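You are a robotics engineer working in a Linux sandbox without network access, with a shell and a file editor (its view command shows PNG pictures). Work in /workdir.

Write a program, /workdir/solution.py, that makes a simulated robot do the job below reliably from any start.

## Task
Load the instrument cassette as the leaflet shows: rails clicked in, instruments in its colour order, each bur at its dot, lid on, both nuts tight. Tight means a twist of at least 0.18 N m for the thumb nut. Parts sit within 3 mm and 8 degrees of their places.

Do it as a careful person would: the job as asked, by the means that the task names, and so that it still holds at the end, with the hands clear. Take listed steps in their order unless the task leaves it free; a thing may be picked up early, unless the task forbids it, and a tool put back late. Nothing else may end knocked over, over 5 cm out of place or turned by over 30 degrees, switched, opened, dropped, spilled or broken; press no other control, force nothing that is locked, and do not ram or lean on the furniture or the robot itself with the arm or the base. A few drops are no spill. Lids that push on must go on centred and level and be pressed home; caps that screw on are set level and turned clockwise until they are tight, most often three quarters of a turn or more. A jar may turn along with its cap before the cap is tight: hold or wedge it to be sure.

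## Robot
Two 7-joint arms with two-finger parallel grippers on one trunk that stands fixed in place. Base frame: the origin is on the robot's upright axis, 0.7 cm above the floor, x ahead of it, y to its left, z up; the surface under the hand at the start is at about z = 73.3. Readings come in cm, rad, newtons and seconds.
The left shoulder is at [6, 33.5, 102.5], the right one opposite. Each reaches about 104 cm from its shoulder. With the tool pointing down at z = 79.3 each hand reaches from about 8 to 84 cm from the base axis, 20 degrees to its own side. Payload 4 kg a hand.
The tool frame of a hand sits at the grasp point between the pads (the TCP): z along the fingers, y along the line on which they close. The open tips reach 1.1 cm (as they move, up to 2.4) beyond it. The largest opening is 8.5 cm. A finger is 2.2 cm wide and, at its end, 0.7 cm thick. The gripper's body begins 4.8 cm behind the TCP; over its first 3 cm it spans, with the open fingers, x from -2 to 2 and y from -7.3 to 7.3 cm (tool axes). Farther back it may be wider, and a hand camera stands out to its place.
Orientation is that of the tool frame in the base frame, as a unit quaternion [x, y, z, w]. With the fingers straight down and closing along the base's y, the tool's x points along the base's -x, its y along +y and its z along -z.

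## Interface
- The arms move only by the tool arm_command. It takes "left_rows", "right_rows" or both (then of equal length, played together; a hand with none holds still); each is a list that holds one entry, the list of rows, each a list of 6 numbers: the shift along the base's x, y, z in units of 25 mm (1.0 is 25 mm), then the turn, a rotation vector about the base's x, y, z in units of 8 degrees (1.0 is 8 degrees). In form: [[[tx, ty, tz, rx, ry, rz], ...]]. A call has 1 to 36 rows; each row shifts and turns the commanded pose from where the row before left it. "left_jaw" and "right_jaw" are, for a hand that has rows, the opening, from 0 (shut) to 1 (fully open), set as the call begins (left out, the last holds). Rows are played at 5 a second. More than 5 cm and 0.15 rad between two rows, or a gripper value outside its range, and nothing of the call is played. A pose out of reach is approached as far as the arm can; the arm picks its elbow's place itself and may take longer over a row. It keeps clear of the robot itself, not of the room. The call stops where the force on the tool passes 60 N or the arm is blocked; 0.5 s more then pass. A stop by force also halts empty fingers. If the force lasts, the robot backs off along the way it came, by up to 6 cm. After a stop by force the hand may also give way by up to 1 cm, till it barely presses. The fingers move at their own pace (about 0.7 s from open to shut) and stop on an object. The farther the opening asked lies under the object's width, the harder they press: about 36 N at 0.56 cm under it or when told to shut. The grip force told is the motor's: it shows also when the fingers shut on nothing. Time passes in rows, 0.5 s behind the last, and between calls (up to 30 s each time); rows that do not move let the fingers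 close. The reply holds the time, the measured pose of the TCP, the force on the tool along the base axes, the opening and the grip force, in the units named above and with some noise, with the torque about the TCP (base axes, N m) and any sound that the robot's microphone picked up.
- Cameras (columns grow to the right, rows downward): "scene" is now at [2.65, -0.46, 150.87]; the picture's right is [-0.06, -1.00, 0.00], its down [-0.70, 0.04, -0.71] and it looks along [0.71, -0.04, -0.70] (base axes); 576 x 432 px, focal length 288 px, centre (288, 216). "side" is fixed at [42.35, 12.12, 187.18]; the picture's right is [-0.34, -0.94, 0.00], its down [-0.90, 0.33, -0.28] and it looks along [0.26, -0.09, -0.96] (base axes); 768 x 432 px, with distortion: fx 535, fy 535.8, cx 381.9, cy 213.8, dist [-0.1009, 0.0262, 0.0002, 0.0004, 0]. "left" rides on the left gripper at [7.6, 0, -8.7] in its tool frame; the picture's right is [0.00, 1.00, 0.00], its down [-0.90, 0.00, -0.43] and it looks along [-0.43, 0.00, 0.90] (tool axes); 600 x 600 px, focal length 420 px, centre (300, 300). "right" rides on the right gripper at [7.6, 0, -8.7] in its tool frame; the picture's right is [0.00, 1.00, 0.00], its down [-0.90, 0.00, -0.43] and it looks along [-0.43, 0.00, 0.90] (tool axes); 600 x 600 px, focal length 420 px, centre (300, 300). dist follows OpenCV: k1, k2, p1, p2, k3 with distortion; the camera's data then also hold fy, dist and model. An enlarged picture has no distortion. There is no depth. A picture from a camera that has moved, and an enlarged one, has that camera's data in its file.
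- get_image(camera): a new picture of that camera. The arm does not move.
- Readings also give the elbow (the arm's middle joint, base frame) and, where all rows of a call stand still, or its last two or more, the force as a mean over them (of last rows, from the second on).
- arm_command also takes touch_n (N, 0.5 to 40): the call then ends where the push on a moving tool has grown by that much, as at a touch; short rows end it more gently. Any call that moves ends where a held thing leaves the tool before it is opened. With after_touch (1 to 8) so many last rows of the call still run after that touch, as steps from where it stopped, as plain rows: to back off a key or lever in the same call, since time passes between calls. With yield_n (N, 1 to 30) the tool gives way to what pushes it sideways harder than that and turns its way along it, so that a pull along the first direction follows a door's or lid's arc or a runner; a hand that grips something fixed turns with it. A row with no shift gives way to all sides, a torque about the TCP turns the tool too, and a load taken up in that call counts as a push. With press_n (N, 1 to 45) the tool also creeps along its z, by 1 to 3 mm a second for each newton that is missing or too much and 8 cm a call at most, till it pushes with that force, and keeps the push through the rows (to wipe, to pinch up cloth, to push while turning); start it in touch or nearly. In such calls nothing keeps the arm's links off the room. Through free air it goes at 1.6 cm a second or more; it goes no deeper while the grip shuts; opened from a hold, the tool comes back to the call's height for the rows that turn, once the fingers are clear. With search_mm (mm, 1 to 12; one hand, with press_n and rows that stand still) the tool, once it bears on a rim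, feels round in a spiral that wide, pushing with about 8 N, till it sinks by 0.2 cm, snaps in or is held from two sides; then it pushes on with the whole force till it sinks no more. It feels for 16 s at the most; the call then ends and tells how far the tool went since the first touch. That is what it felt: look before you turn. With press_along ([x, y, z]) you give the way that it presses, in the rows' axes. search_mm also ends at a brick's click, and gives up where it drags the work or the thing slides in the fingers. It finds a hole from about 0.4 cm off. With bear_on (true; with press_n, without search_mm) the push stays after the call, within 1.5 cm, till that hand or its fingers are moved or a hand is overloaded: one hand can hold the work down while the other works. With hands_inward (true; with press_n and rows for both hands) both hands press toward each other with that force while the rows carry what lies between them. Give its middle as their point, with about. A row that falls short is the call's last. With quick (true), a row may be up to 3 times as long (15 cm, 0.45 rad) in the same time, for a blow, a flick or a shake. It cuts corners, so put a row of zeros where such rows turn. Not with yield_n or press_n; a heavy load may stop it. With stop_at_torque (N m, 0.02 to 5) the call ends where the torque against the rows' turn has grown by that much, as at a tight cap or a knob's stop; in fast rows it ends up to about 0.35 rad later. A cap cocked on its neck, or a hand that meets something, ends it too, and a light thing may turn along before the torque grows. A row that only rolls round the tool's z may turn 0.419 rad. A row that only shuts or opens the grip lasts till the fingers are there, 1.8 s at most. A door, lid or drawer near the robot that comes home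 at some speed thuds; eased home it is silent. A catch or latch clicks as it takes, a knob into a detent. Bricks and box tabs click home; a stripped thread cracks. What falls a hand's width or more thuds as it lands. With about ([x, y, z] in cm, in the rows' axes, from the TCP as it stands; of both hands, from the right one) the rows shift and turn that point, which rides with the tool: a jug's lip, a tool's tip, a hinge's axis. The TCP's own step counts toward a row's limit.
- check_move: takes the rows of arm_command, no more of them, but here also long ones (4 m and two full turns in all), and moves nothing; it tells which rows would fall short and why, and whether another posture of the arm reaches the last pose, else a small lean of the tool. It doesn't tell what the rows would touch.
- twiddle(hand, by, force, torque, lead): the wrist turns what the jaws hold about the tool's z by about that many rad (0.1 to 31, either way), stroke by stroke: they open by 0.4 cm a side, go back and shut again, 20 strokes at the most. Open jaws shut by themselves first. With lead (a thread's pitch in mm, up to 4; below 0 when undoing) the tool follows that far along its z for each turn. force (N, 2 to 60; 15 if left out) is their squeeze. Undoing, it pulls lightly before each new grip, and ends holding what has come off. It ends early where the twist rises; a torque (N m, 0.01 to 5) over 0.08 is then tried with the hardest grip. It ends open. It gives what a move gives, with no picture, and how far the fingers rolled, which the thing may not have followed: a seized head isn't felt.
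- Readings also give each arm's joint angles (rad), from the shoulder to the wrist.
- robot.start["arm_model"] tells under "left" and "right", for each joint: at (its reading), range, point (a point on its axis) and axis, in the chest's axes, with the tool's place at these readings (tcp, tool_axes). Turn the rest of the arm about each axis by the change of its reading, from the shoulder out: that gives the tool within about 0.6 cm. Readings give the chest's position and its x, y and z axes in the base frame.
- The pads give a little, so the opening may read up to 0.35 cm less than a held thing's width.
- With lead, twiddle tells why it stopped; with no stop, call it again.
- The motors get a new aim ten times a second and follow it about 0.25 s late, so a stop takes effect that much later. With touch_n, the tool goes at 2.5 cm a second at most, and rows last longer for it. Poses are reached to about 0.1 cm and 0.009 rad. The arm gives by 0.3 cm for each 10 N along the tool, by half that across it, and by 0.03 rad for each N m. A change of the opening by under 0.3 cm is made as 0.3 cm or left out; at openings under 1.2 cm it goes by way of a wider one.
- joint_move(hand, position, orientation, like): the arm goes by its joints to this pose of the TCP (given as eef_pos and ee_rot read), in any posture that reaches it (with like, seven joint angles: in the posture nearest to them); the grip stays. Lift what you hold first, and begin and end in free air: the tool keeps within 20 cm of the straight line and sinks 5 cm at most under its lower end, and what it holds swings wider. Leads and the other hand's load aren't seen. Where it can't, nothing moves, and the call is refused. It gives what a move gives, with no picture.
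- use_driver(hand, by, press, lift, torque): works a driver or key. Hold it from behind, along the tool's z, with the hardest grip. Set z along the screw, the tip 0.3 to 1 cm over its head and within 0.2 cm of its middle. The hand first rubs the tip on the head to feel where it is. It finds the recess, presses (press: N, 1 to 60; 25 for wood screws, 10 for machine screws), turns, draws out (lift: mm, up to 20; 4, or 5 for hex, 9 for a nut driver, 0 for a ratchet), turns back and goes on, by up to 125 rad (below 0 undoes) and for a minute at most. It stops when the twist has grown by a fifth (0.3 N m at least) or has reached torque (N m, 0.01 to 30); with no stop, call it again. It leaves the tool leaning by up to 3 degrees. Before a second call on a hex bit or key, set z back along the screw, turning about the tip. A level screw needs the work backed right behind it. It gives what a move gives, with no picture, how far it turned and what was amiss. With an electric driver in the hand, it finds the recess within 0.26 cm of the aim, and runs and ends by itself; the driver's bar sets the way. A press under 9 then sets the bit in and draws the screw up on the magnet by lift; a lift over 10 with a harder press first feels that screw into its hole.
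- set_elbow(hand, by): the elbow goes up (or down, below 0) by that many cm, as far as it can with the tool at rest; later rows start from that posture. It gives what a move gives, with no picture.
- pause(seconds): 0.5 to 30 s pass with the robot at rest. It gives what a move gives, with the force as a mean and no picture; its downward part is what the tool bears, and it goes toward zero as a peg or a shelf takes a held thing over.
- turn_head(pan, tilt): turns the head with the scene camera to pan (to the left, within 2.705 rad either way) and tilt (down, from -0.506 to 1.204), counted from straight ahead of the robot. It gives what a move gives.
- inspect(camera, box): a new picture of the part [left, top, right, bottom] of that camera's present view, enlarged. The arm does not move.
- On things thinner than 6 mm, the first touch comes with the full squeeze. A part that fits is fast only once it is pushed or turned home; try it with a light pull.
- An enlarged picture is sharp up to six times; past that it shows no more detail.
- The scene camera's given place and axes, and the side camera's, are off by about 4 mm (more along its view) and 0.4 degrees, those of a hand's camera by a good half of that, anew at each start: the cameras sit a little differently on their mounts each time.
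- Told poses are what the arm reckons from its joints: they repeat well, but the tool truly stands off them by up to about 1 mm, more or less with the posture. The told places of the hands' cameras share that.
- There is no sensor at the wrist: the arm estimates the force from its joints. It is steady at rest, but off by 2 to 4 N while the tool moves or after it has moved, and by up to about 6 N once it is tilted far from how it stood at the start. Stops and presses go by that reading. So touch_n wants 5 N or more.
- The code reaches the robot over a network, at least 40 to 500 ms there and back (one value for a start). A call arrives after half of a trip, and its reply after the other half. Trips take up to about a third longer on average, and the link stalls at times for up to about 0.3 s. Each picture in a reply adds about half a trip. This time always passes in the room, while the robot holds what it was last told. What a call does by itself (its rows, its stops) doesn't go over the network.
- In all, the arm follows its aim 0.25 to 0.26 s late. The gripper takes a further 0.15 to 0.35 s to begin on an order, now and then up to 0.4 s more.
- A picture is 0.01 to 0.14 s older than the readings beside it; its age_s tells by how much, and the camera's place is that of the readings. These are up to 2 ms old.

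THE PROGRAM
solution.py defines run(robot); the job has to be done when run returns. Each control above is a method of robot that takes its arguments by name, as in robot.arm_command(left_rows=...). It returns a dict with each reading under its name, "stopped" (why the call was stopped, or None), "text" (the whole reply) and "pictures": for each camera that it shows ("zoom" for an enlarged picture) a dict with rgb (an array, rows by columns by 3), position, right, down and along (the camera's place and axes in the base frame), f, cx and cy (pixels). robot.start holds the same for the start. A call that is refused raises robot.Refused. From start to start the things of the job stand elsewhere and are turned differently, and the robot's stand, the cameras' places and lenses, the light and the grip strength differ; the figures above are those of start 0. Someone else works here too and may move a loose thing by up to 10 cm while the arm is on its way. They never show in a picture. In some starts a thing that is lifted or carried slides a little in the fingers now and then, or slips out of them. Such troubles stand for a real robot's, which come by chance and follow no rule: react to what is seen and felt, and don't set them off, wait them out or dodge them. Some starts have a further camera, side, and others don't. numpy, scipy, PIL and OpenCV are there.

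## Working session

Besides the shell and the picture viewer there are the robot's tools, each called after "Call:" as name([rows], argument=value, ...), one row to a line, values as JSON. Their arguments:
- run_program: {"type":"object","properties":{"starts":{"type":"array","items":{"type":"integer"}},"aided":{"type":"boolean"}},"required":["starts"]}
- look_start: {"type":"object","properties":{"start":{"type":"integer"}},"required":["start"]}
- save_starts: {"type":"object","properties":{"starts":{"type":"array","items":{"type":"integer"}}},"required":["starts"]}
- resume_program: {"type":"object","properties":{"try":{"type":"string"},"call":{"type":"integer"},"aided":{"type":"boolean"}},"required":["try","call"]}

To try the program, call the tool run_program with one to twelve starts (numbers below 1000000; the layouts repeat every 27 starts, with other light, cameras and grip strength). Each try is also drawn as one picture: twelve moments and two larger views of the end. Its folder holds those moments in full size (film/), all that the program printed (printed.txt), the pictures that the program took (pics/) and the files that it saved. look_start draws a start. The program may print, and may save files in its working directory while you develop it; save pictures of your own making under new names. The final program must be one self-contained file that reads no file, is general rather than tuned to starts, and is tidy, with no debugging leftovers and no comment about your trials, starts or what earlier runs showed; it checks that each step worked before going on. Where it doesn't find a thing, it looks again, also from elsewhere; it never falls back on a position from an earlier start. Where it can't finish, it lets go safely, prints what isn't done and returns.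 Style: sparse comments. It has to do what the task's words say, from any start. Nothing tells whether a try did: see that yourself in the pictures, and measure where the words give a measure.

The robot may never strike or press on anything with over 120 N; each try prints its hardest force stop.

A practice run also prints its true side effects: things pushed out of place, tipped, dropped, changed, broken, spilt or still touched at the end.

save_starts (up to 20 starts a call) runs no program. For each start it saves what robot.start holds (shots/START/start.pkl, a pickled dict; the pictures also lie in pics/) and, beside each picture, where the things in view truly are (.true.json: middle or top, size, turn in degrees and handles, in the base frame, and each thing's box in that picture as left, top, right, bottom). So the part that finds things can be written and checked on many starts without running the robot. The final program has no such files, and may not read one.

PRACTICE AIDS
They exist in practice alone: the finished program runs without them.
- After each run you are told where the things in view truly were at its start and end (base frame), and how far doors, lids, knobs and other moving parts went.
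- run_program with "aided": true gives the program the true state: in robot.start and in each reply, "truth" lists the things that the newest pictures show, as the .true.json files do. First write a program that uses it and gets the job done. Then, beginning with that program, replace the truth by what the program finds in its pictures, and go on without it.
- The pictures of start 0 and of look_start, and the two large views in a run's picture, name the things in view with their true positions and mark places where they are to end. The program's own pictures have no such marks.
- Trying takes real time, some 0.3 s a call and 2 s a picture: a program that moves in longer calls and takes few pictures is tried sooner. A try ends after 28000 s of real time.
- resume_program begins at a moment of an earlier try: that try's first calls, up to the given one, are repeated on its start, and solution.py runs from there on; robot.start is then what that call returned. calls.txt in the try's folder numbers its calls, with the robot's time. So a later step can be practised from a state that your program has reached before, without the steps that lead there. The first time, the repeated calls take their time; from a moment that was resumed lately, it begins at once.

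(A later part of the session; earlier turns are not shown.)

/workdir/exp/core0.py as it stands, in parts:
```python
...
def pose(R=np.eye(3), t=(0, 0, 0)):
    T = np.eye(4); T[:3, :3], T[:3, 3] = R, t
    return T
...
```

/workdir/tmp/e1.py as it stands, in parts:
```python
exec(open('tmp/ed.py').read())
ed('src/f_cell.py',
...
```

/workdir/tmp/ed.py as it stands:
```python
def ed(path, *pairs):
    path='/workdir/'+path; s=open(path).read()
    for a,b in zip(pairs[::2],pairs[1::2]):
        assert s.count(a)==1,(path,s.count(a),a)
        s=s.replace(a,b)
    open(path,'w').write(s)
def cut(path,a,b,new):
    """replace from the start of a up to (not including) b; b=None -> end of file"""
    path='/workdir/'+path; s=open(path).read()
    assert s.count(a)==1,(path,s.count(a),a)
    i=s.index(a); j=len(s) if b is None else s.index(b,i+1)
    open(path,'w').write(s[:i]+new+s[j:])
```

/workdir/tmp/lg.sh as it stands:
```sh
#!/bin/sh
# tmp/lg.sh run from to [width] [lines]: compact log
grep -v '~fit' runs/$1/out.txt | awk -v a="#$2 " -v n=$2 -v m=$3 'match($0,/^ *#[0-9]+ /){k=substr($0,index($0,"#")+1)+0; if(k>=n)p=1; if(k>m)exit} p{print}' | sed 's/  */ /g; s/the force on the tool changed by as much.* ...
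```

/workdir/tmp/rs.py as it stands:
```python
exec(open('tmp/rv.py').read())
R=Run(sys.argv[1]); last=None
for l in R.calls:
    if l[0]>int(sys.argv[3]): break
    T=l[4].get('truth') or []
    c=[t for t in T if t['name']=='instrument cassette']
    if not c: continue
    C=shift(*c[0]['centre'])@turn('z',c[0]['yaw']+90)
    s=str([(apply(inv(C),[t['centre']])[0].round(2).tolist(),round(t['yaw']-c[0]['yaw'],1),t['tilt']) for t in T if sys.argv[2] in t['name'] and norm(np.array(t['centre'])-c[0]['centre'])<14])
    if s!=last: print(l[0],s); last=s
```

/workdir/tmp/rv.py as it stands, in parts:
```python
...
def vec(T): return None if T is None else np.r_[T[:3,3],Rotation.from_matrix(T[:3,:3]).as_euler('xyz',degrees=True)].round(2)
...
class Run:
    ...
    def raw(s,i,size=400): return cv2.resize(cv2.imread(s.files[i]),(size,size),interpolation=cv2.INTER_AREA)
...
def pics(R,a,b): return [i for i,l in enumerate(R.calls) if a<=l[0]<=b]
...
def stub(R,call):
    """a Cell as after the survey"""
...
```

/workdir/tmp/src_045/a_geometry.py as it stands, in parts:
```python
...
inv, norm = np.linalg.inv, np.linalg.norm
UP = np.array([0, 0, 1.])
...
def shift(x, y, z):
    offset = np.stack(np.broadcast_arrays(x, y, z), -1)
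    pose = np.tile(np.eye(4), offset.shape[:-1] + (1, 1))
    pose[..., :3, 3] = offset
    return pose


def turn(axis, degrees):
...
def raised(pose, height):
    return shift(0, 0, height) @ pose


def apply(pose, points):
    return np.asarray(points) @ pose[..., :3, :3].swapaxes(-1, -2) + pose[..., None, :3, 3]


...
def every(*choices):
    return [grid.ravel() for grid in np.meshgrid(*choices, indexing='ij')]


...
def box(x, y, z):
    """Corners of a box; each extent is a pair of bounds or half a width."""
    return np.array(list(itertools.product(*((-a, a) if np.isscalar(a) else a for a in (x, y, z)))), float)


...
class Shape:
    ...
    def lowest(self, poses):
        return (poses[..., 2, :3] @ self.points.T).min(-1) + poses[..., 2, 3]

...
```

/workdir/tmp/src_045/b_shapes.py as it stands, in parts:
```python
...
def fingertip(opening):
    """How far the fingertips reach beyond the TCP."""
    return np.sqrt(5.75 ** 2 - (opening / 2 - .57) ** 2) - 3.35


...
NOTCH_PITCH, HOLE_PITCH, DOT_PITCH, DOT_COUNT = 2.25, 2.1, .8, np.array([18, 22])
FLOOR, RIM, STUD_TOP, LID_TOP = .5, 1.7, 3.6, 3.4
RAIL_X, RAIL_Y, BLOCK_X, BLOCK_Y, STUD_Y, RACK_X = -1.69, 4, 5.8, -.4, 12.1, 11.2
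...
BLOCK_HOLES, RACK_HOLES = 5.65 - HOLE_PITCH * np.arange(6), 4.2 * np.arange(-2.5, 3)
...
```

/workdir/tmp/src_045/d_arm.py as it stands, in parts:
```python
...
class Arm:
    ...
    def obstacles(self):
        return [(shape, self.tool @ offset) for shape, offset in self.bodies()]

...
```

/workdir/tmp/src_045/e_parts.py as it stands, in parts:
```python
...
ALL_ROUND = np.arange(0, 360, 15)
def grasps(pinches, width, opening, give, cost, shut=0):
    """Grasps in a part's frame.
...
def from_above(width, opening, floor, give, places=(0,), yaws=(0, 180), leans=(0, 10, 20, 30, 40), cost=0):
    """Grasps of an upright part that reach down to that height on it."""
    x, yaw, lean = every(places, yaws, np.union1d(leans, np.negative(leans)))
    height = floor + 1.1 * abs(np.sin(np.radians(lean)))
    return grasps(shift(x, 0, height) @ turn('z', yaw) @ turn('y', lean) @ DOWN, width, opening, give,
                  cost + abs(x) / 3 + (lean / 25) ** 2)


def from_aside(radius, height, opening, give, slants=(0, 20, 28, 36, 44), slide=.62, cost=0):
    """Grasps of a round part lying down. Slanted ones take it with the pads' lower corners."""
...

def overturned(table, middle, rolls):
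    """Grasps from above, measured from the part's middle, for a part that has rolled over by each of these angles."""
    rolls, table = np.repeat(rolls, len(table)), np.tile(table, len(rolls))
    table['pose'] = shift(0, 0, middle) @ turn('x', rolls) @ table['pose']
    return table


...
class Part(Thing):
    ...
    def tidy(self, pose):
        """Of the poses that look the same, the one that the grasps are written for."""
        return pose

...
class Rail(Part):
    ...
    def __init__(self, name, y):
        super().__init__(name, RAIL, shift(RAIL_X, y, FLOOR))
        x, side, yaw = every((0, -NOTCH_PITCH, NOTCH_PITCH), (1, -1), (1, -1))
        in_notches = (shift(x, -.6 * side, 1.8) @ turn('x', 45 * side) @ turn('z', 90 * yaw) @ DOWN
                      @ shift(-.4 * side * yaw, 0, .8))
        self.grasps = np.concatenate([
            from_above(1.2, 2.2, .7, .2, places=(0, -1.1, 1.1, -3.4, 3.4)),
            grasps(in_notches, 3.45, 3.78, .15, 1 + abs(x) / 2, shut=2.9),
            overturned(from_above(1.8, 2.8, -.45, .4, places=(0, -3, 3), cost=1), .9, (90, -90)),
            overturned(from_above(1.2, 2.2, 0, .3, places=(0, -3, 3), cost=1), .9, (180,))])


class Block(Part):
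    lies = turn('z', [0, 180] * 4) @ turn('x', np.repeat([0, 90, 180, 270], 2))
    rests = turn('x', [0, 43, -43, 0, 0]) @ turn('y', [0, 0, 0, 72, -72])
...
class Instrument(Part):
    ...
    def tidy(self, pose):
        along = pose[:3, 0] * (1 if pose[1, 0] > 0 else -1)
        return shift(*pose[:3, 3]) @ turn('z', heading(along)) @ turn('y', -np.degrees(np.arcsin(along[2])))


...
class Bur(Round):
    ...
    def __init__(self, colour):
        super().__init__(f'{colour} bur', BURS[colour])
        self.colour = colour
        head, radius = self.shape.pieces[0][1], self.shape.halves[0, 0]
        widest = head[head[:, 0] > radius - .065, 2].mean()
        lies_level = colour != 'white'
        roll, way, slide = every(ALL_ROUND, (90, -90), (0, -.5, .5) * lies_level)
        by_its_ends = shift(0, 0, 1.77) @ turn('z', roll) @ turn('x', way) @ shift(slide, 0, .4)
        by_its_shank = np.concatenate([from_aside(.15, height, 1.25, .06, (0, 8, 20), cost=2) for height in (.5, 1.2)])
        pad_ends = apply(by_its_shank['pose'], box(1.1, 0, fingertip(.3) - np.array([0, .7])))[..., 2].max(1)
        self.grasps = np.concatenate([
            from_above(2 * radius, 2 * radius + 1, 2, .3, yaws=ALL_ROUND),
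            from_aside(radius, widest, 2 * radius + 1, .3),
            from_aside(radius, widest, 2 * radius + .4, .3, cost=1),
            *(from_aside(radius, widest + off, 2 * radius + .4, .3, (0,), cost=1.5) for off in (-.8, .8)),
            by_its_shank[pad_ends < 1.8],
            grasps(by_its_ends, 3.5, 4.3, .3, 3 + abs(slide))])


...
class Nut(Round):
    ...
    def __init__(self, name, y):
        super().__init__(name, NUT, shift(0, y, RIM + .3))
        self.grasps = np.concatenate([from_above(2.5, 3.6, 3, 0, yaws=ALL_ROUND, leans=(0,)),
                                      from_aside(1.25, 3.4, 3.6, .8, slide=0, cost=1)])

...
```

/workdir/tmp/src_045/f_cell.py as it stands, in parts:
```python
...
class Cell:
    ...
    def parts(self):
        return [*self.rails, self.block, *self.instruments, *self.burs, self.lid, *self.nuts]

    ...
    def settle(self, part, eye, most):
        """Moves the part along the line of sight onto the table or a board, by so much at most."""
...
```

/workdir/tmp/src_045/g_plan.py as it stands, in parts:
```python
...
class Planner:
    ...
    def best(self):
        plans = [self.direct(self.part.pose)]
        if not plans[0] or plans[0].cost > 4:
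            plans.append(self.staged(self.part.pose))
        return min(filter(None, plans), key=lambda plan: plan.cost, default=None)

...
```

```bash
cd /workdir; cat src/g_plan.py
```

```text
# ---------------------------------------------------------------- choosing grasps

MARGIN, HOVER, RELEASE = .12, 2.5, .4


@dataclass
class Plan:
    cost: float
    arm: Arm
    grasp: np.void
    tool: np.ndarray                              # where the hand takes the part
    goal: np.ndarray                              # where the part goes
    final: bool = True                            # whether that is its seat


class Planner:
    def __init__(self, cell, part):
        self.cell, self.part = cell, part
        self.obstacles = cell.obstacles(part, cell.cassette if part.snug else None)

    def clear(self, tools, opening, margin=MARGIN):
        hand, tools = gripper(opening), raised(tools, MARGIN + .01)
        free = hand.lowest(tools) > self.cell.table + margin
        for obstacle in self.obstacles:
            free[free] = hand.gap(tools[free], *obstacle) > margin
        return free

    @staticmethod
    def effort(arm, tools):
        lean = np.degrees(np.arccos(np.clip(-tools[:, 2, 2], -1, 1)))
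        effort = (lean / 55) ** 4 + np.maximum(0, -arm.side * tools[:, 1, 3] / 25) ** 2
        possible = (lean < 72) & (norm(arm.wrist(tools), axis=1) < FARTHEST)
        effort[~possible] = np.inf
        effort[possible] += arm.posture(tools[possible])[1]
        return effort

    def picks(self, arm, pose):
        """The grasps by which the arm can take the part at that pose, each as deep as it goes."""
        table = self.part.grasps.copy()
        tools = pose @ table['pose']
        table['cost'] += self.effort(arm, tools) + 8 * tools[:, 2, 1] ** 2
        pending, done = np.isfinite(table['cost']) & (abs(tools[:, 2, 1]) < .6), np.zeros(len(table), bool)
        for share in (0, .25, .5, .75, 1):
            for opening in np.unique(table['opening'][pending]):
                tried = np.flatnonzero(pending & (table['opening'] == opening))
                higher = raised(tools[tried], share * table['give'][tried])
                free = self.clear(higher, opening)
                table['pose'][tried[free]] = inv(pose) @ higher[free]
                table['cost'][tried[free]] += 2 * share ** 2
                pending[tried[free]], done[tried[free]] = False, True
        return table[done]

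    def prospects(self, pose):
        """How well the part can be taken at that pose: up to 1 for each kind of grasp."""
        picks = np.concatenate([self.picks(arm, pose) for arm in self.cell.arms])
        return sum(1 / (1 + picks['cost'][picks['width'] == width].min()) for width in np.unique(picks['width']))

    def carry(self, arm, pose, picks, goals, coaxial=False):
        """The best way of taking the part by one of the picks and letting go of it at one of the goals."""
        if coaxial:
            picks = picks[picks['pose'][:, 2, 2] < -.999]
        pick, goal = every(np.arange(len(picks)), np.arange(len(goals)))
        tools = goals[goal] @ picks['pose'][pick]
        costs = picks['cost'][pick] + self.effort(arm, tools) + 5 * np.maximum(0, arm.side * tools[:, 1, 2]) ** 2
        order = np.argsort(costs)[:np.isfinite(costs).sum()]
        for first in range(0, len(order), 40):
            batch = order[first:first + 40]
            widths, free = picks['width'][pick[batch]], np.zeros(len(batch), bool)
            for width in np.unique(widths):
                free[widths == width] = self.clear(tools[batch[widths == width]], width + RELEASE)
            if free.any():
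                i = batch[free][0]
                return Plan(costs[i], arm, picks[pick[i]], pose @ picks['pose'][pick[i]], goals[goal[i]])
        return None

    def direct(self, pose):
        """The best plan that takes the part from that pose to its seat."""
        part = self.part
        goals = raised(self.cell.cassette.pose @ part.seat, part.let_go) @ part.symmetries
        plans = [self.carry(arm, pose, self.picks(arm, pose), goals, isinstance(part, Nut)) for arm in self.cell.arms]
        return min(filter(None, plans), key=lambda plan: plan.cost, default=None)

    def free_places(self):
        """Bare places of the table in front of the work, nearest first."""
        cell, radius = self.cell, self.part.shape.radius
        front = min(board.centre[0] for board in cell.boards) - 16 - radius
        x, y = every((front, front - 3), cell.cassette.centre[1] + np.arange(-30, 31, 10))
        places = shift(x, y, cell.table)
        room = Shape((None, box(radius + 1, radius + 1, (0, 3))))
        for obstacle in cell.obstacles(self.part):
            places = places[room.gap(places, *obstacle) > 0]
        places = places[np.unique(places[:, 1, 3], return_index=True)[1]]
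        return sorted(places, key=lambda place: apart(place, self.part.pose)[0] + apart(place, cell.cassette.pose)[0])

    def staged(self, pose):
        """The best plan that puts the part down where it can then be taken to its seat."""
        part, best = self.part, None
        picks = [(arm, self.picks(arm, pose)) for arm in self.cell.arms]
        for place in self.free_places():
            for (rank, rest), yaw in itertools.product(enumerate(part.rests), ALL_ROUND[::3]):
                resting = turn('z', yaw) @ rest @ shift(*-part.shape.middle)
                resting = place @ raised(resting, -part.shape.lowest(resting))
                goals = resting @ (part.symmetries if isinstance(part, Round) else np.eye(4)[None])
                plans = [self.carry(arm, pose, table, raised(goals, .05)) for arm, table in picks]
                plan = min(filter(None, plans), key=lambda plan: plan.cost, default=None)
                if plan and (not best or plan.cost + rank < best.cost):
                    onward = plan if part.seat is None else self.direct(resting)
                    plan.cost += rank + 2 + (onward.cost if onward else 50 - 5 * self.prospects(resting))
                    plan.final = False
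                    best = plan if not best or plan.cost < best.cost else best
            if best and best.cost < 30:
                break
        return best

    def best(self):
        plans = [self.direct(self.part.pose)]
        if not plans[0] or plans[0].cost > 4:
            plans.append(self.staged(self.part.pose))
        return min(filter(None, plans), key=lambda plan: plan.cost, default=None)

    def stroke(self):
        """The arm, and the two ends of a stroke of its shut fingers, that rolls the part toward the open."""
        part, options = self.part, []
        radius = part.shape.halves[0, 1]
        top = shift(*apply(part.pose, part.shape.centres)[0] + radius * UP) @ turn('z', heading(part.pose[:3, part.long_axis]))
        lead, along, tilt, yaw, lean = every(np.arange(-.3, .5, .1), (0, -.4, .4), (0, -10, 10, -20, 20), (0, 180),
                                             (0, -15, 15, -30, 30, -40, 40))
        for arm, way in itertools.product(self.cell.arms, (1, -1)):
            def rolled(pose, distance):
                return top @ shift(0, way * distance, 0) @ inv(top) @ pose

            distance = lead + .6
            starts = (top @ turn('x', tilt) @ shift(along, -way * lead, 0) @ turn('z', yaw) @ turn('y', lean) @ DOWN
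                      @ shift(-.8 * np.sign(lean), 0, -fingertip(0)))
            ends = rolled(starts, 2 * distance)
            costs = np.maximum(self.effort(arm, starts), self.effort(arm, ends))
            costs += abs(along) + abs(tilt) / 10 + abs(lean) / 30 - 2 * distance
            costs[~(self.clear(starts, 0, .03) & self.clear(ends, 0, .03))] = np.inf
            track = rolled(raised(part.pose, .4), np.array([.5, 1, 1.5, 2]))
            free = np.min([part.shape.gap(track, *obstacle) for obstacle in self.obstacles], axis=0) > -.1
            for place in part.dead_ends:
                free &= norm((apply(track, [part.shape.middle])[:, 0] - place)[:, :2], axis=1) > .4
            free = np.cumprod(free)
            costs -= free.sum() + 3 * max(clear and self.prospects(raised(pose, -.4)) for clear, pose in zip(free, track))
            options.append((costs.min(), arm, starts[costs.argmin()], ends[costs.argmin()]))
        cost, *stroke = min(options, key=lambda option: option[0])
        if not part.rolls or abs(part.pose[2, part.long_axis]) > .7 or np.isinf(cost):
            raise Setback(f'there is no way to grip the {part.name}')
        part.dead_ends.append(part.centre)
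        return stroke
```

```bash
cd /workdir; python3 - <<'EOF'
exec(open('tmp/rv.py').read())
R=Run('045_start69')
ids=pics(R,730,748); print(ids,[R.calls[i][0] for i in ids])
cv2.imwrite('tmp/o.png',np.vstack([np.hstack([R.raw(i,330) for i in ids[:4]]),np.hstack([R.raw(i,330) for i in ids[4:8]])]))
EOF
```

```text
[297, 298, 299, 300, 301, 302, 303, 304, 305] [730, 732, 733, 735, 737, 739, 744, 746, 748]
```

View /workdir/tmp/o.png

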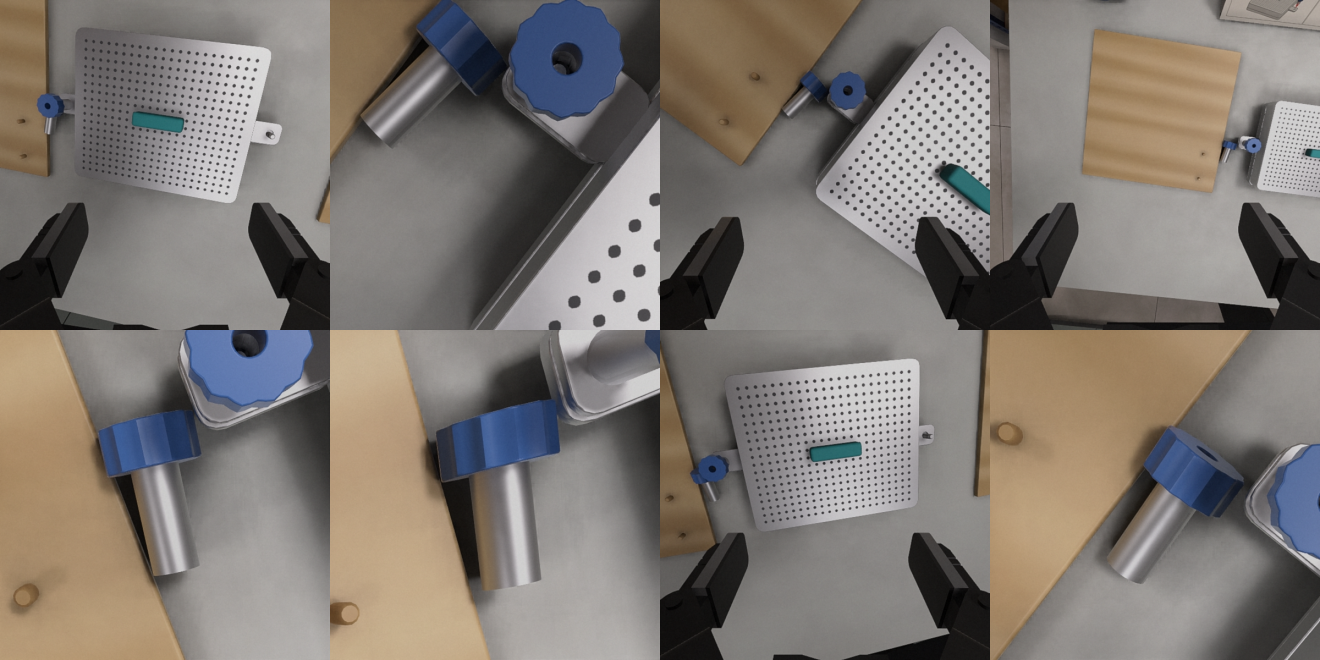

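```bash
cd /workdir; sed -n 60,133p src/a_geometry.py; cat > tmp/n1.py <<'EOF'
exec(open('tmp/rv.py').read())
import collections
run,call,N,seed=sys.argv[1],int(sys.argv[2]),int(sys.argv[3]),int(sys.argv[4])
R=Run(run); c=stub(R,call); rng=np.random.default_rng(seed)
for notch,p in zip(range(2,-3,-1),c.instruments): p.seat=shift(RAIL_X+notch*NOTCH_PITCH,0,FLOOR+1.15)@turn('z',90)
for h,p in zip(BLOCK_HOLES,c.burs): p.seat=c.block.seat@shift(h,0,.3)
for p in c.parts[:-1]: p.pose=c.cassette.pose@p.seat; p.seated=True
nut=c.nuts[1]; obs=c.obstacles(nut)
def gap(P): return min(nut.shape.gap(P[None],*o)[0] for o in obs)
res=collections.Counter(); k=0
def test(P,kind):
    nut.pose=nut.tidy(P); nut.dead_ends=[]; pl=Planner(c,nut); b=pl.best()
    r='none' if b is None else f"w{b.grasp['width']:.1f}{'F' if b.final else 'S' if b.cost<30 else 'S2'}"
    res[kind,r]+=1
    if b is None or kind=='real': print(kind,r,vec(inv(c.cassette.pose)@nut.pose),flush=True)
if run=='045_start69':
    for cl in (739,748,791,800,820,831,841):
        f=max((f for f in R.F if abs(f['call']-cl)<4 and len(f['views'])==2 and 'shape' in f),key=lambda f:f['out'][1]); nut.pose=f['out'][0]; c.settle(nut,nut.centre+UP,.5); test(nut.pose,'real')
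while k<N:
    kind=rng.choice(['lie','lie','lie','up','down'])
    L=turn('z',rng.uniform(0,360))@turn('y',{'lie':77.7,'up':0,'down':180}[kind])@shift(0,0,-2)
    P=c.cassette.pose@shift(rng.uniform(-11,8),rng.uniform(-18,20),0)@L
    for z in (0,.8,RIM+LID_TOP):
        Q=raised(P,c.table+z+.02-nut.shape.lowest(P))
        if gap(Q)>0: break
    else: continue
    if z and gap(raised(Q,-.2))>0 or z>1 and (rng.random()<.8 or (abs(apply(inv(c.cassette.pose)@Q,[(0,0,3)])[0,:2])>(7,8.6)).any()): continue
    d=turn('z',rng.uniform(0,360))[:3,0]*.05
    for _ in range(60*(z==0)):
        if gap(shift(*d)@Q)>0: Q=shift(*d)@Q
    k+=1; test(Q,kind)
print(sorted(res.items()))
EOF
time python3 tmp/n1.py 045_start69 720 30 0
```

```text
    return np.asarray(points) @ pose[..., :3, :3].swapaxes(-1, -2) + pose[..., None, :3, 3]


def unit(vectors):
    return vectors / (norm(vectors, axis=-1, keepdims=True) + 1e-9)


def heading(vector):
    return np.degrees(np.arctan2(vector[1], vector[0]))


def levelled(pose):
    return shift(*pose[:3, 3]) @ turn('z', heading(pose[:3, 0]))


def apart(a, b):
    """Distance and angle between poses."""
    cosine = ((a[..., :3, :3] * b[..., :3, :3]).sum((-1, -2)) - 1) / 2
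    return norm(a[..., :3, 3] - b[..., :3, 3], axis=-1), np.degrees(np.arccos(np.clip(cosine, -1, 1)))


def every(*choices):
    return [grid.ravel() for grid in np.meshgrid(*choices, indexing='ij')]


DOWN = turn('x', 180)


def box(x, y, z):
    """Corners of a box; each extent is a pair of bounds or half a width."""
    return np.array(list(itertools.product(*((-a, a) if np.isscalar(a) else a for a in (x, y, z)))), float)


def lathe(*profile, sides=24):
    """Points of a body of revolution about z, from pairs of height and radius."""
    angles = np.arange(sides) * 2 * np.pi / sides
    return np.array([(r * np.cos(a), r * np.sin(a), z) for z, r in profile for a in angles])


class Shape:
    """A rigid body of convex pieces, each a colour and its corner points."""

    def __init__(self, *pieces):
        self.pieces = pieces
        self.points = np.vstack([points for _, points in pieces])
        low, high = (np.array([bound(points, 0) for _, points in pieces]) for bound in (np.min, np.max))
        self.centres, self.halves = (high + low) / 2, (high - low) / 2
        self.middle, self.radius = (high.max(0) + low.min(0)) / 2, norm(high.max(0) - low.min(0)) / 2

    def lowest(self, poses):
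        return (poses[..., 2, :3] @ self.points.T).min(-1) + poses[..., 2, 3]

    def gap(self, poses, other, other_pose):
        """Clearance from another shape at each pose, by separating axes of the pieces' boxes."""
        gaps = norm(apply(poses, [self.middle])[:, 0] - apply(other_pose, [other.middle]), axis=1)
        gaps -= self.radius + other.radius
        near = gaps < 5
        u, v = np.broadcast_arrays(poses[near, :3, :3].swapaxes(1, 2), other_pose[:3, :3].T)
        axes = unit(np.concatenate([u, v, np.cross(u[:, :, None], v[:, None]).reshape(-1, 9, 3) + 1e-6], 1))
        spans = []
        for shape, pose in ((self, poses[near]), (other, other_pose)):
            local = axes @ pose[..., :3, :3]
            spans.append(np.float32([local @ shape.centres.T + axes @ pose[..., :3, 3:], abs(local) @ shape.halves.T]))
        a, b = spans[0][..., None], spans[1][..., None, :]
        gaps[near] = (abs(a[0] - b[0]) - a[1] - b[1]).max(1).min((1, 2))
        return gaps

    def hides(self, pose, eyes, points):
        """Whether the pieces' boxes stand between the eyes and the points."""
        eyes, points = (apply(inv(pose), np.atleast_2d(a))[:, None] for a in (eyes, points))
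        ray = points - eyes + 1e-9
        middle, half = (self.centres - eyes) / ray, self.halves / abs(ray)
        enter, leave = (middle - half).max(-1), (middle + half).min(-1)
        return ((enter < leave) & (enter > .05) & (enter < .995)).any(-1)
real none [-4.08 15.46  0.96  0.   83.96 -6.82]
real none [-4.32 14.87  0.64  0.   77.75  2.33]
real none [-5.34 13.52  0.63  0.   77.54  5.05]
real none [-5.31 12.96  0.64  0.   77.84  3.24]
real none [-5.42 12.32  0.66  0.   78.2   2.87]
real none [-5.35 11.84  0.67  0.   78.38 -0.64]
real none [-5.42 12.39  0.67  0.   78.38  1.13]
down none [   5.09   11.29    4.02  180.      0.   -114.22]
up none [  2.51 -10.86   0.02   0.     0.     7.66]
lie none [  9.09  10.42   0.66   0.    77.7  170.03]
[((np.str_('down'), 'none'), 1), ((np.str_('down'), 'w2.5S2'), 8), ((np.str_('lie'), 'none'), 1), ((np.str_('lie'), 'w2.5S'), 12), (('real', 'none'), 7), ((np.str_('up'), 'none'), 1), ((np.str_('up'), 'w2.5F'), 7)]
real	0m51.764s
user	0m50.845s
sys	0m0.681s
```

```bash
cd /workdir; cat > /tmp/e.py <<'EOF'
exec(open('tmp/ed.py').read())
ed('src/e_parts.py', '''def overturned(table''', '''def by_the_shank(radius, length, opening, give, slants):
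    """Grasps from aside in which the pads keep off the head."""
    table = np.concatenate([from_aside(radius, height, opening, give, slants, cost=2) for height in (.5, 1.2)])
    pad_corners = apply(table['pose'], box(1.1, 0, fingertip(2 * radius) - np.array([0, .4 + 2 * radius])))
    return table[pad_corners[..., 2].max(1) < length]


def by_the_ends(low, high, depth, slides):
    """Grasps of a round part lying down that close along its axis and reach so far past it."""
    roll, way, slide = every(ALL_ROUND, (90, -90), slides)
    pinches = shift(0, 0, (low + high) / 2) @ turn('z', roll) @ turn('x', way) @ shift(slide, 0, depth)
    return grasps(pinches, high - low, high - low + .8, .3, 3 + abs(slide))


def overturned(table''',
'''        roll, way, slide = every(ALL_ROUND, (90, -90), (0, -.5, .5) * lies_level)
        by_its_ends = shift(0, 0, 1.77) @ turn('z', roll) @ turn('x', way) @ shift(slide, 0, .4)
        by_its_shank = np.concatenate([from_aside(.15, height, 1.25, .06, (0, 8, 20), cost=2) for height in (.5, 1.2)])
        pad_ends = apply(by_its_shank['pose'], box(1.1, 0, fingertip(.3) - np.array([0, .7])))[..., 2].max(1)
''', '',
'''            by_its_shank[pad_ends < 1.8],
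            grasps(by_its_ends, 3.5, 4.3, .3, 3 + abs(slide))])''', '''            by_the_shank(.15, 1.8, 1.25, .06, (0, 8, 20)),
            by_the_ends(.02, 3.52, .4, (0, -.5, .5) * lies_level)])''',
'''        self.grasps = np.concatenate([from_above(2.5, 3.6, 3, 0, yaws=ALL_ROUND, leans=(0,)),
                                      from_aside(1.25, 3.4, 3.6, .8, slide=0, cost=1)])''',
'''        self.grasps = np.concatenate([
            from_above(2.5, 3.6, 3, 0, yaws=ALL_ROUND, leans=(0,)),
            from_above(2.5, 3.1, 2.8, .3, yaws=ALL_ROUND, leans=(15, 30), cost=2),
            from_aside(1.25, 3.4, 3.6, .8, slide=0, cost=1),
            from_aside(1.25, 3.4, 3, .8, slide=0, cost=2),
            by_the_shank(.65, 2.7, 2, .45, (0, 12, 24, 36)),
            by_the_ends(0, 4, .4, (0, -.7, .7)),
            by_the_ends(2.8, 4, -.75, (0, -.7, .7)),
            overturned(from_above(1.3, 2.3, .6, 0, yaws=ALL_ROUND, cost=2), 2, (180,))])''')
EOF
python3 /tmp/e.py; (time python3 tmp/n1.py 045_start69 720 60 0 > /tmp/a.txt 2>&1 &  python3 tmp/n1.py 045_start60 690 60 1 > /tmp/b.txt; wait) 2>&1 | grep real; cat /tmp/a.txt /tmp/b.txt | sed 's/np.str_//g'
```

```text
Still running in the background as job /tmp/bash_jobs.1000/7e13186b45de (pid 12998).
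```

```bash
cat /tmp/a.txt /tmp/b.txt | sed 's/np.str_//g'
```

```text
real w1.2S2 [-4.08 15.46  0.96  0.   83.96 -6.82]
real w1.2S2 [-4.32 14.87  0.64  0.   77.75  2.33]
real w1.3S2 [-5.34 13.52  0.63  0.   77.54  5.05]
real w1.3S2 [-5.31 12.96  0.64  0.   77.84  3.24]
real w1.3S2 [-5.42 12.32  0.66  0.   78.2   2.87]
real w1.3S2 [-5.35 11.84  0.67  0.   78.38 -0.64]
real w1.3S2 [-5.42 12.39  0.67  0.   78.38  1.13]
up none [  2.51 -10.86   0.02   0.     0.     7.66]
lie none [  9.09  10.42   0.66   0.    77.7  170.03]
lie none [ -2.13 -13.99   0.66  -0.    77.7  109.15]
lie none [-5.54 10.69  0.66  0.   77.7   7.15]
[((('down'), 'w1.3S2'), 9), ((('lie'), 'none'), 2), ((('lie'), 'w1.2S2'), 2), ((('lie'), 'w1.3S2'), 2), ((('lie'), 'w2.5S'), 25), ((('up'), 'w2.5F'), 20)]
```

```bash
cd /workdir; cat /tmp/a.txt | sed 's/np.str_//g' | tail -6; ls -t exp | head -8; cat exp/$(ls -t exp | grep -v dev | head -1); sed -n 60,90p exp/dev.py
```

```text
real w1.3S2 [-5.35 11.84  0.67  0.   78.38 -0.64]
real w1.3S2 [-5.42 12.39  0.67  0.   78.38  1.13]
up none [  2.51 -10.86   0.02   0.     0.     7.66]
lie none [  9.09  10.42   0.66   0.    77.7  170.03]
lie none [  2.86 -13.94   0.66  -0.    77.7   80.11]
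[((('down'), 'w1.3S2'), 17), ((('lie'), 'none'), 2), ((('lie'), 'w1.3S2'), 2), ((('lie'), 'w2.5S'), 24), (('real', 'w1.2S2'), 2), (('real', 'w1.3S2'), 5), ((('up'), 'none'), 1), ((('up'), 'w1.3S'), 1), ((('up'), 'w2.5F'), 13)]
tumble.py
x.py
stuck0.py
dev.py
full.py
drag.py
tq.py
lid.py
def drop(j, part, tilt):
    c = j.cell
    c.locate(part); P = Planner(c, part)
    for place in P.free_places():
        plans = []
        for arm in c.arms:
            picks = P.picks(arm, part.pose); picks = picks[picks['pose'][:, 2, 2] < -.999][:6]
            goals = raised(place, 5) @ turn('z', ALL_ROUND) @ turn('x', tilt)
            plans.append(P.carry(arm, part.pose, picks, goals))
        plan = min(filter(None, plans), key=lambda p: p.cost, default=None)
        if plan: break
    j.take(part, plan); arm = plan.arm
    arm.travel(plan.goal @ inv(arm.grip))
    if part not in c.nuts:
        T = plan.goal @ turn('x', 25) @ inv(arm.grip)
        arm.move(raised(T, c.table + .6 - gripper(4).lowest(T)))
    pose = arm.tool @ arm.grip
    arm.set_opening(4); arm.held = None
    arm.move(arm.aim @ shift(0, 0, -4), pace=4); arm.rise()
    part.pose = raised(pose, c.table + .5 - part.shape.lowest(pose))
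    arm.travel(arm.home); c.go_over(arm, part.centre, 30); arm.camera.look()
    name = {'bur block': 'bur block', 'right rail': 'silicone rail'}.get(part.name, 'thumb nut')
    print('dropped', part.name, [(t['centre'], t['tilt']) for t in TRUTH.get(name, [])])
    return True
def run(robot):
    j = Job(robot); c = j.cell
    j.persist('survey', c.survey)
    for part in (c.block, c.rails[0], c.lid, c.nuts[0]):
        try:
            if part is not c.lid: j.persist('drop', drop, j, part, 68)
            j.load_all([part])
        except Setback as e: print('FAILED', e); j.free_hands()
    j.withdraw()
ATTEMPTS = 8
                except Setback as e: say('!! Setback', e); raise
                finally: DEPTH[0] -= 1
                if r is not None: say('<', n, short(r), f'{time.time() - t:.1f}s')
                return r
            return g
        setattr(cls, n, w(getattr(cls, n)))
NAMES={'grey bur':'tapered bur','gold bur':'diamond bur','white bur':'ceramic bur','brown bur':'coarse sanding bur','pink bur':'fine sanding bur','black bur':'polishing bur','lid':'cassette lid','bur block':'bur block','red instrument':'blunt probe','yellow instrument':'small curette','green instrument':'groove file','purple instrument':'edge lifter','orange instrument':'packing spatula'}
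trace(Cell, 'survey', 'examine', 'read_leaflet', 'read_dots', 'post_watcher', 'search', 'survey_board')
trace(Planner, 'best', 'stroke')
trace(Cell, 'offset')
if 'Job' in globals(): trace(Job, *[n for n, f in vars(Job).items() if not n.startswith('_') and n not in ('persist', 'load_all', 'work') and type(f).__name__ == 'function'])
def dump():
    pickle.dump(LOG, open('log.pkl', 'wb')); pickle.dump(FITS, open('fits.pkl', 'wb'))
def guarded(f):
    def run(robot):
        try: f(robot)
        except Exception: say(traceback.format_exc()); print(traceback.format_exc()[-400:])
        finally: dump()
    return run
```

```bash
cd /workdir; tmp/lg.sh 045_start44 85 112 190 60 | grep -v "> offset"; python3 tmp/rs.py 045_start44 block 260;  tmp/lg.sh 045_start44 515 522 190 20; tmp/lg.sh 045_start44 790 798 190 20; tmp/lg.sh 045_start44 883 889 190 20
```

```text
 #85 185s r rows=6 [56.02 8.81 80.24] F [-0.6 1.4 -3.2] w 3.84 0.0
 #86 187s r rows=6 [56.03 8.87 85.2 ] F [-0.4 3.1 -3. ] w 3.84 0.1
 > secure left rail right
 > check left rail right
 grid352 V35 <57.78 7.07 74.92 |-0.0 0.2 5.9> d<0.00 -0.00 0.01 |-0.0 0.2 -0.2>
 grid353 V37 <58.12 6.67 75.01 |0.0 0.1 5.5> d<0.30 -0.44 0.09 |0.0 0.1 -0.3>
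 < offset [0.04,0.05,0.15] 0.0s
 < check 0.05 4.0s
 < secure True 4.0s
 < load True 82.3s
 > load bur block
 > examine bur block
 #91 194s r rows=15 jaw=1.00 [ 62.02 -42.69 87.84] F [-1.5 1.5 -1.5] w 8.48 0.0
 < offset [47.36,0.08,68.54] 0.0s
 #93 198s r rows=6 [ 56.87 -32.98 87.83] F [-1.6 1.7 -1.8] w 8.48 0.0
 < offset [47.02,0.06,68.02] 0.0s
 < examine True 8.5s
 < offset [47.04,0.30,68.06] 0.0s
 > best
 < best Plan(right c0.1 w2.2 g<-0.00 0.00 3.13 |180.0 0.0 0.0> t<66.62 -39.68 78.77 |-179.7 0.6 27.8> to<63.59 7.27 78.54 |-180.0 0.0 95.9>) 0.0s
 > post_watcher right bur block
 #95 202s l rows=6 jaw=1.00 [57.47 30.29 94.3 ] F [0.2 1. 1.2] w 8.51 0.0
 > take bur block
 #96 204s r rows=7 jaw=0.41 [ 66.66 -39.66 81.24] F [ 1.1 3.1 -2.2] w 3.49 0.0
 #98 207s r rows=5 jaw=0.38 [ 66.89 -39.67 80.23] F [-2.3 0.4 0.3] w 3.2 0.2
 #99 209s r rows=7 touch_n=8 [ 66.87 -39.66 78.6 ] F [-0.5 1.3 0.3] w 3.2 0.0
 #100 212s r rows=4 jaw=0.00 [ 66.85 -39.65 78.58] F [-1. 2.1 0.2] w 2.21 30.2
 #101 214s r rows=6 [ 66.86 -39.65 80.17] F [-1.6 2.2 -6.2] w 2.21 30.0
 > insert bur block
 grid381 V42 <58.15 6.67 75.02 |-0.1 -0.0 5.5> d<0.33 -0.44 0.11 |-0.1 -0.0 -0.3>
 #103 220s r rows=24 [63.62 7.27 79.94] F [-2.5 1.1 -1.9] w 2.21 30.2 rel -0.01 -0.03 1.53 |-0.0 -0.2 0.1
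 > measure_grip right
 grid382 V43 <58.01 6.84 74.66 |-0.1 0.1 5.5> d<0.20 -0.25 -0.26 |-0.1 0.1 -0.4>
 grid383 V45 <58.15 6.66 75.00 |-0.1 -0.0 5.5> d<0.12 -0.20 0.35 |-0.1 -0.0 0.1>
 #108 225s r rows=3 [63.75 7.41 79.51] F [-1.6 1.1 -0.5] w 2.21 29.8 rel -0.01 0.00 1.14 |-0.1 -0.2 0.0
 #109 226s r rows=3 [63.78 7.43 79.14] F [-2.7 1.2 -1.2] w 2.21 30.0 rel 0.01 -0.03 0.77 |-0.1 -0.2 0.0
 #110 229s r rows=8 [63.83 7.46 78.65] F [-2.7 1.7 2.3] w 2.21 29.9 rel 0.03 -0.09 0.28 |-0.2 -0.1 0.0
 #111 232s r rows=11 [63.77 7.49 78.46] F [-2.5 2.1 1.5] w 2.21 29.5 rel 0.05 -0.02 0.09 |0.0 0.2 0.0
 #112 234s r rows=3 [63.77 7.53 78.46] F [-3.2 2.2 2.7] w 2.21 30.0 rel 0.09 -0.03 0.09 |0.0 0.2 0.0
3 []
104 [([5.7, -0.3, 1.1], 0.0, 1)]
124 [([5.82, -0.11, -0.4], 0.0, 2)]
166 [([5.81, -0.21, -0.4], 0.0, 2)]
198 [([5.89, -0.42, -0.6], 0.0, 0)]
231 [([5.78, -0.51, -0.6], 0.0, 0)]
 #516 952s r rows=5 jaw=0.27 [45.25 -2.83 78.78] F [-0.4 2.7 0.4] w 2.24 0.1
 #517 955s r rows=7 touch_n=8 [45.27 -2.78 77.44] F [-0.7 2. 3.9] w 2.24 0.0
 #518 957s r rows=3 jaw=0.00 [45.35 -3.04 77.45] F [-1. -0.9 4.1] w 1.28 29.8
 #519 959s r rows=6 [45.27 -2.82 78.82] F [ 0. 1.8 -4. ] w 1.28 29.8
 > insert brown bur
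 #521 965s r rows=21 [62.45 5.07 80.72] F [-2.5 3.2 -1.9] w 1.28 29.6 rel -0.01 -0.03 2.16 |-0.1 0.1 -45.2
 > measure_grip right
 !! Setback the cassette has moved
 > offset brown bur
 < offset [0.19,1.84,0.17] 0.0s
 > set_aside right
 > put_down right
 #790 1472s l rows=16 jaw=0.42 [52.24 24.53 83.42] F [-0.5 0.5 -2. ] w 3.65 0.0
 #792 1475s l rows=5 jaw=0.42 [52.09 24.63 82.47] F [-0.3 1.7 -2. ] w 3.65 0.0
 #793 1477s l rows=7 touch_n=8 [52.12 24.6 80.76] F [-0.3 2.3 -1.8] w 3.65 0.1
 #794 1480s l rows=4 jaw=0.00 [52.16 24.6 80.84] F [-0.3 2.1 -1.2] w 2.56 29.7
 #795 1482s l rows=6 [52.13 24.58 82.41] F [-0.6 1.8 -3.5] w 2.56 30.0
 > insert left nut
 grid976 V320 <57.73 7.22 76.70 |0.3 0.5 6.1> d<-0.26 0.41 0.35 |0.3 0.5 0.6>
 #797 1487s l rows=17 [56.9 18.93 84.55] F [ 0.2 1.6 -1.1] w 2.56 29.9 rel 0.01 0.04 2.62 |0.0 0.0 -0.0
 > measure_grip left
 grid977 V321 <58.24 6.76 76.67 |-0.1 0.1 5.7> d<0.21 -0.10 0.32 |-0.1 0.1 0.2>
 grid978 V323 <57.73 7.22 76.70 |0.3 0.5 6.1> d<-0.46 0.51 0.03 |0.3 0.5 0.4>
 !! Setback the cassette has moved
 > offset left nut
 < offset [0.21,2.31,0.00] 0.0s
 > set_aside left
 > put_down left
 #883 1819s l rows=5 jaw=0.42 [57.06 24.96 82.41] F [-0.4 2.8 -2.2] w 3.65 0.1
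 #884 1821s l rows=7 touch_n=8 [57.13 24.98 80.9 ] F [-0.3 3.9 -3.1] w 3.65 0.0
 #885 1824s l rows=4 jaw=0.00 [57.14 24.97 80.92] F [-0.2 3.9 -2.9] w 2.56 30.0
 #886 1826s l rows=6 [57.16 24.95 82.54] F [ 0.3 1.9 -2.4] w 2.56 29.8
 > insert right nut
 grid1115 V344 <57.79 7.02 76.54 |0.1 0.7 5.8> d<-0.42 0.32 -0.06 |0.1 0.7 0.2>
 #888 1831s l rows=17 [59.41 -5.32 84.79] F [-0.7 2.8 -2.5] w 2.56 29.9 rel -0.00 0.01 2.57 |-0.1 0.1 90.0
 > measure_grip left
 grid1116 V345 <58.41 6.69 76.60 |-0.1 -0.3 5.6> d<0.16 -0.06 0.00 |-0.1 -0.3 0.0>
 grid1117 V347 <57.80 7.00 76.55 |0.1 0.7 5.8> d<-0.58 0.38 -0.06 |0.1 0.7 0.2>
 !! Setback the cassette has moved
 > offset right nut
 < offset [0.20,2.57,0.11] 0.0s
 > set_aside left
 > put_down left
```

```bash
cd /workdir; grep -v "~fit.*\(wood\|teal\|blue\)" runs/045_start44/out.txt | head -52 | cut -c1-170 | sed 's/  */ /g'
```

```text
 > survey
 #1 7s l rows=29 [ 37.98 47.97 100.5 ] F [ 1. -0.2 0.2] w 8.51 0.2 
 #2 14s r rows=30 [ 37.96 -48.01 100.49] F [-0.9 3.1 -2.5] w 8.51 0.1 
 #5 19s l rows=16 jaw=1.00 [60.84 3.73 93.07] F [-0.4 2.1 0.5] w 8.51 0.0 
 grid0 V2 <60.44 7.08 74.93 |0.1 0.1 5.9> d<-5.78 3.42 1.63 |0.1 0.1 5.9>
 #7 22s l rows=5 jaw=1.00 [55.09 7.12 94.72] F [ 0.5 -0.2 0. ] w 8.51 0.1 
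 grid1 V3 <58.04 6.84 74.91 |0.1 0.1 5.9> d<-2.41 -0.00 -0.02 |0.1 0.1 0.0>
 #9 25s l rows=4 jaw=1.00 [52.71 6.77 94.67] F [0.8 0.2 0.1] w 8.51 0.0 
 grid2 V4 <58.03 6.81 74.92 |0.1 -0.0 5.9> d<-0.02 -0.02 0.01 |0.1 -0.0 0.0>
 ~fit3 any [V5,V6] [<52.43 6.85 95.38 |180.0 -13.4 0.1>,0.62]
 ~fit4 any [V5,V6] [<52.61 6.85 94.62 |180.0 -13.4 0.1>,0.89]
 ~fit5 any [V5,V6] [<52.60 6.85 94.61 |180.0 -13.4 0.1>,0.89]
 ~fit6 any [V5,V6] [<52.60 6.85 94.63 |180.0 -13.4 0.1>,0.89]
 ~fit7 any [V5,V6] [<52.60 6.85 94.62 |180.0 -13.4 0.1>,0.89]
 ~fit8 any [V5,V6] [<52.77 6.85 93.91 |180.0 -13.4 0.1>,0.59]
 ~fit9 any [V5,V6] [<52.77 6.85 93.91 |180.0 -13.4 0.1>,0.59]
 ~fit10 any [V1] [<83.57 6.69 75.38 |-0.1 29.0 5.1>,1.00]
 ~fit11 any [V1] [<83.62 6.82 75.31 |-0.0 29.4 4.3>,1.00]
 ~fit12 any [V1] [<84.00 6.81 75.30 |-0.0 29.2 4.6>,1.00]
 ~fit13 any [V1] [<83.82 6.91 75.30 |-0.0 29.6 4.3>,1.00]
 ~fit14 any [V1] [<83.66 6.90 75.27 |-0.0 29.9 4.9>,1.00]
 ~fit15 any [V1] [<83.81 6.70 75.25 |-0.0 29.3 5.5>,0.99]
 > survey_board plain board
 #13 30s l rows=11 jaw=1.00 [ 57.53 35.08 110.73] F [ 0.3 0.1 -0.3] w 8.51 0.0 
 grid45 V7 <66.98 36.02 75.63 |-0.0 0.0 5.8> d<-0.02 -0.03 0.27 |-0.0 0.0 0.1>
 #15 39s r rows=18 jaw=1.00 [58.07 1.37 94.72] F [-1.8 2.2 -1.9] w 8.51 0.2 
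 grid146 V8 <57.88 6.80 75.12 |-0.1 -0.2 5.9> d<-0.24 0.12 0.16 |-0.1 -0.2 -0.0>
 ~fit147 any [V9,V10] [<57.89 1.27 95.07 |179.9 -13.6 90.1>,0.88]
 ~fit148 any [V9,V10] [<57.89 1.27 95.08 |179.9 -13.6 90.1>,0.88]
 ~fit149 any [V9,V10] [<57.89 1.27 95.07 |179.9 -13.6 90.1>,0.88]
 ~fit150 any [V9,V10] [<57.89 1.27 95.07 |179.9 -13.6 90.1>,0.88]
 ~fit151 any [V9,V10] [<57.89 1.27 95.07 |179.9 -13.6 90.1>,0.88]
 ~fit152 any [V9,V10] [<57.89 1.50 94.11 |179.9 -13.6 90.1>,0.53]
 ~fit153 any [V9,V10] [<57.89 1.50 94.11 |179.9 -13.6 90.1>,0.53]
 ~fit154 any [V1] [<83.91 6.81 75.11 |-0.0 29.4 4.8>,1.00]
 ~fit155 any [V1] [<83.94 6.68 75.13 |-0.1 28.9 4.9>,1.00]
 ~fit156 any [V1] [<83.91 6.89 75.10 |-0.0 29.6 4.2>,1.00]
 ~fit157 any [V1] [<84.46 7.01 75.10 |-0.0 29.2 4.4>,1.00]
 ~fit158 any [V1] [<83.97 6.81 75.09 |-0.0 29.8 4.7>,1.00]
 ~fit159 any [V1] [<84.32 7.27 75.09 |-0.0 29.8 3.5>,1.00]
 > survey_board tool board
 #19 45s r rows=13 jaw=1.00 [ 64.52 -30.61 111.36] F [-2.8 3.1 -1.3] w 8.51 0.1 
 ~fit173 red [V11] [<65.17 -25.16 76.21 |0.0 0.7 -84.1>,1.00]
 ~fit174 orange [V11] [<60.95 -25.59 75.23 |-0.0 -0.1 -84.1>,0.97]
 ~fit175 yellow [V11] [<73.21 -24.32 75.16 |0.0 0.2 -84.4>,0.99]
 ~fit176 green [V11] [<57.05 -25.98 76.13 |0.0 -0.3 -84.4>,0.99]
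 ~fit177 purple [V11] [<69.07 -24.48 75.41 |0.0 0.1 -84.3>,0.95]
 ~fit178 purple [V11] [<69.02 -24.56 74.66 |0.0 2.9 -84.3>,0.95]
 ~fit180 grey [V12] [<77.71 -30.11 75.54 |1.0 0.8 5.6>,0.71]
 ~fit181 grey [V12] [<76.88 -14.97 75.52 |0.3 0.2 5.6>,0.35]
 ~fit182 grey [V12] [<79.19 -14.18 75.55 |-1.1 -0.2 5.6>,0.28]
 ~fit183 grey [V12] [<80.42 -25.25 75.52 |0.2 -0.2 5.6>,0.49]
```

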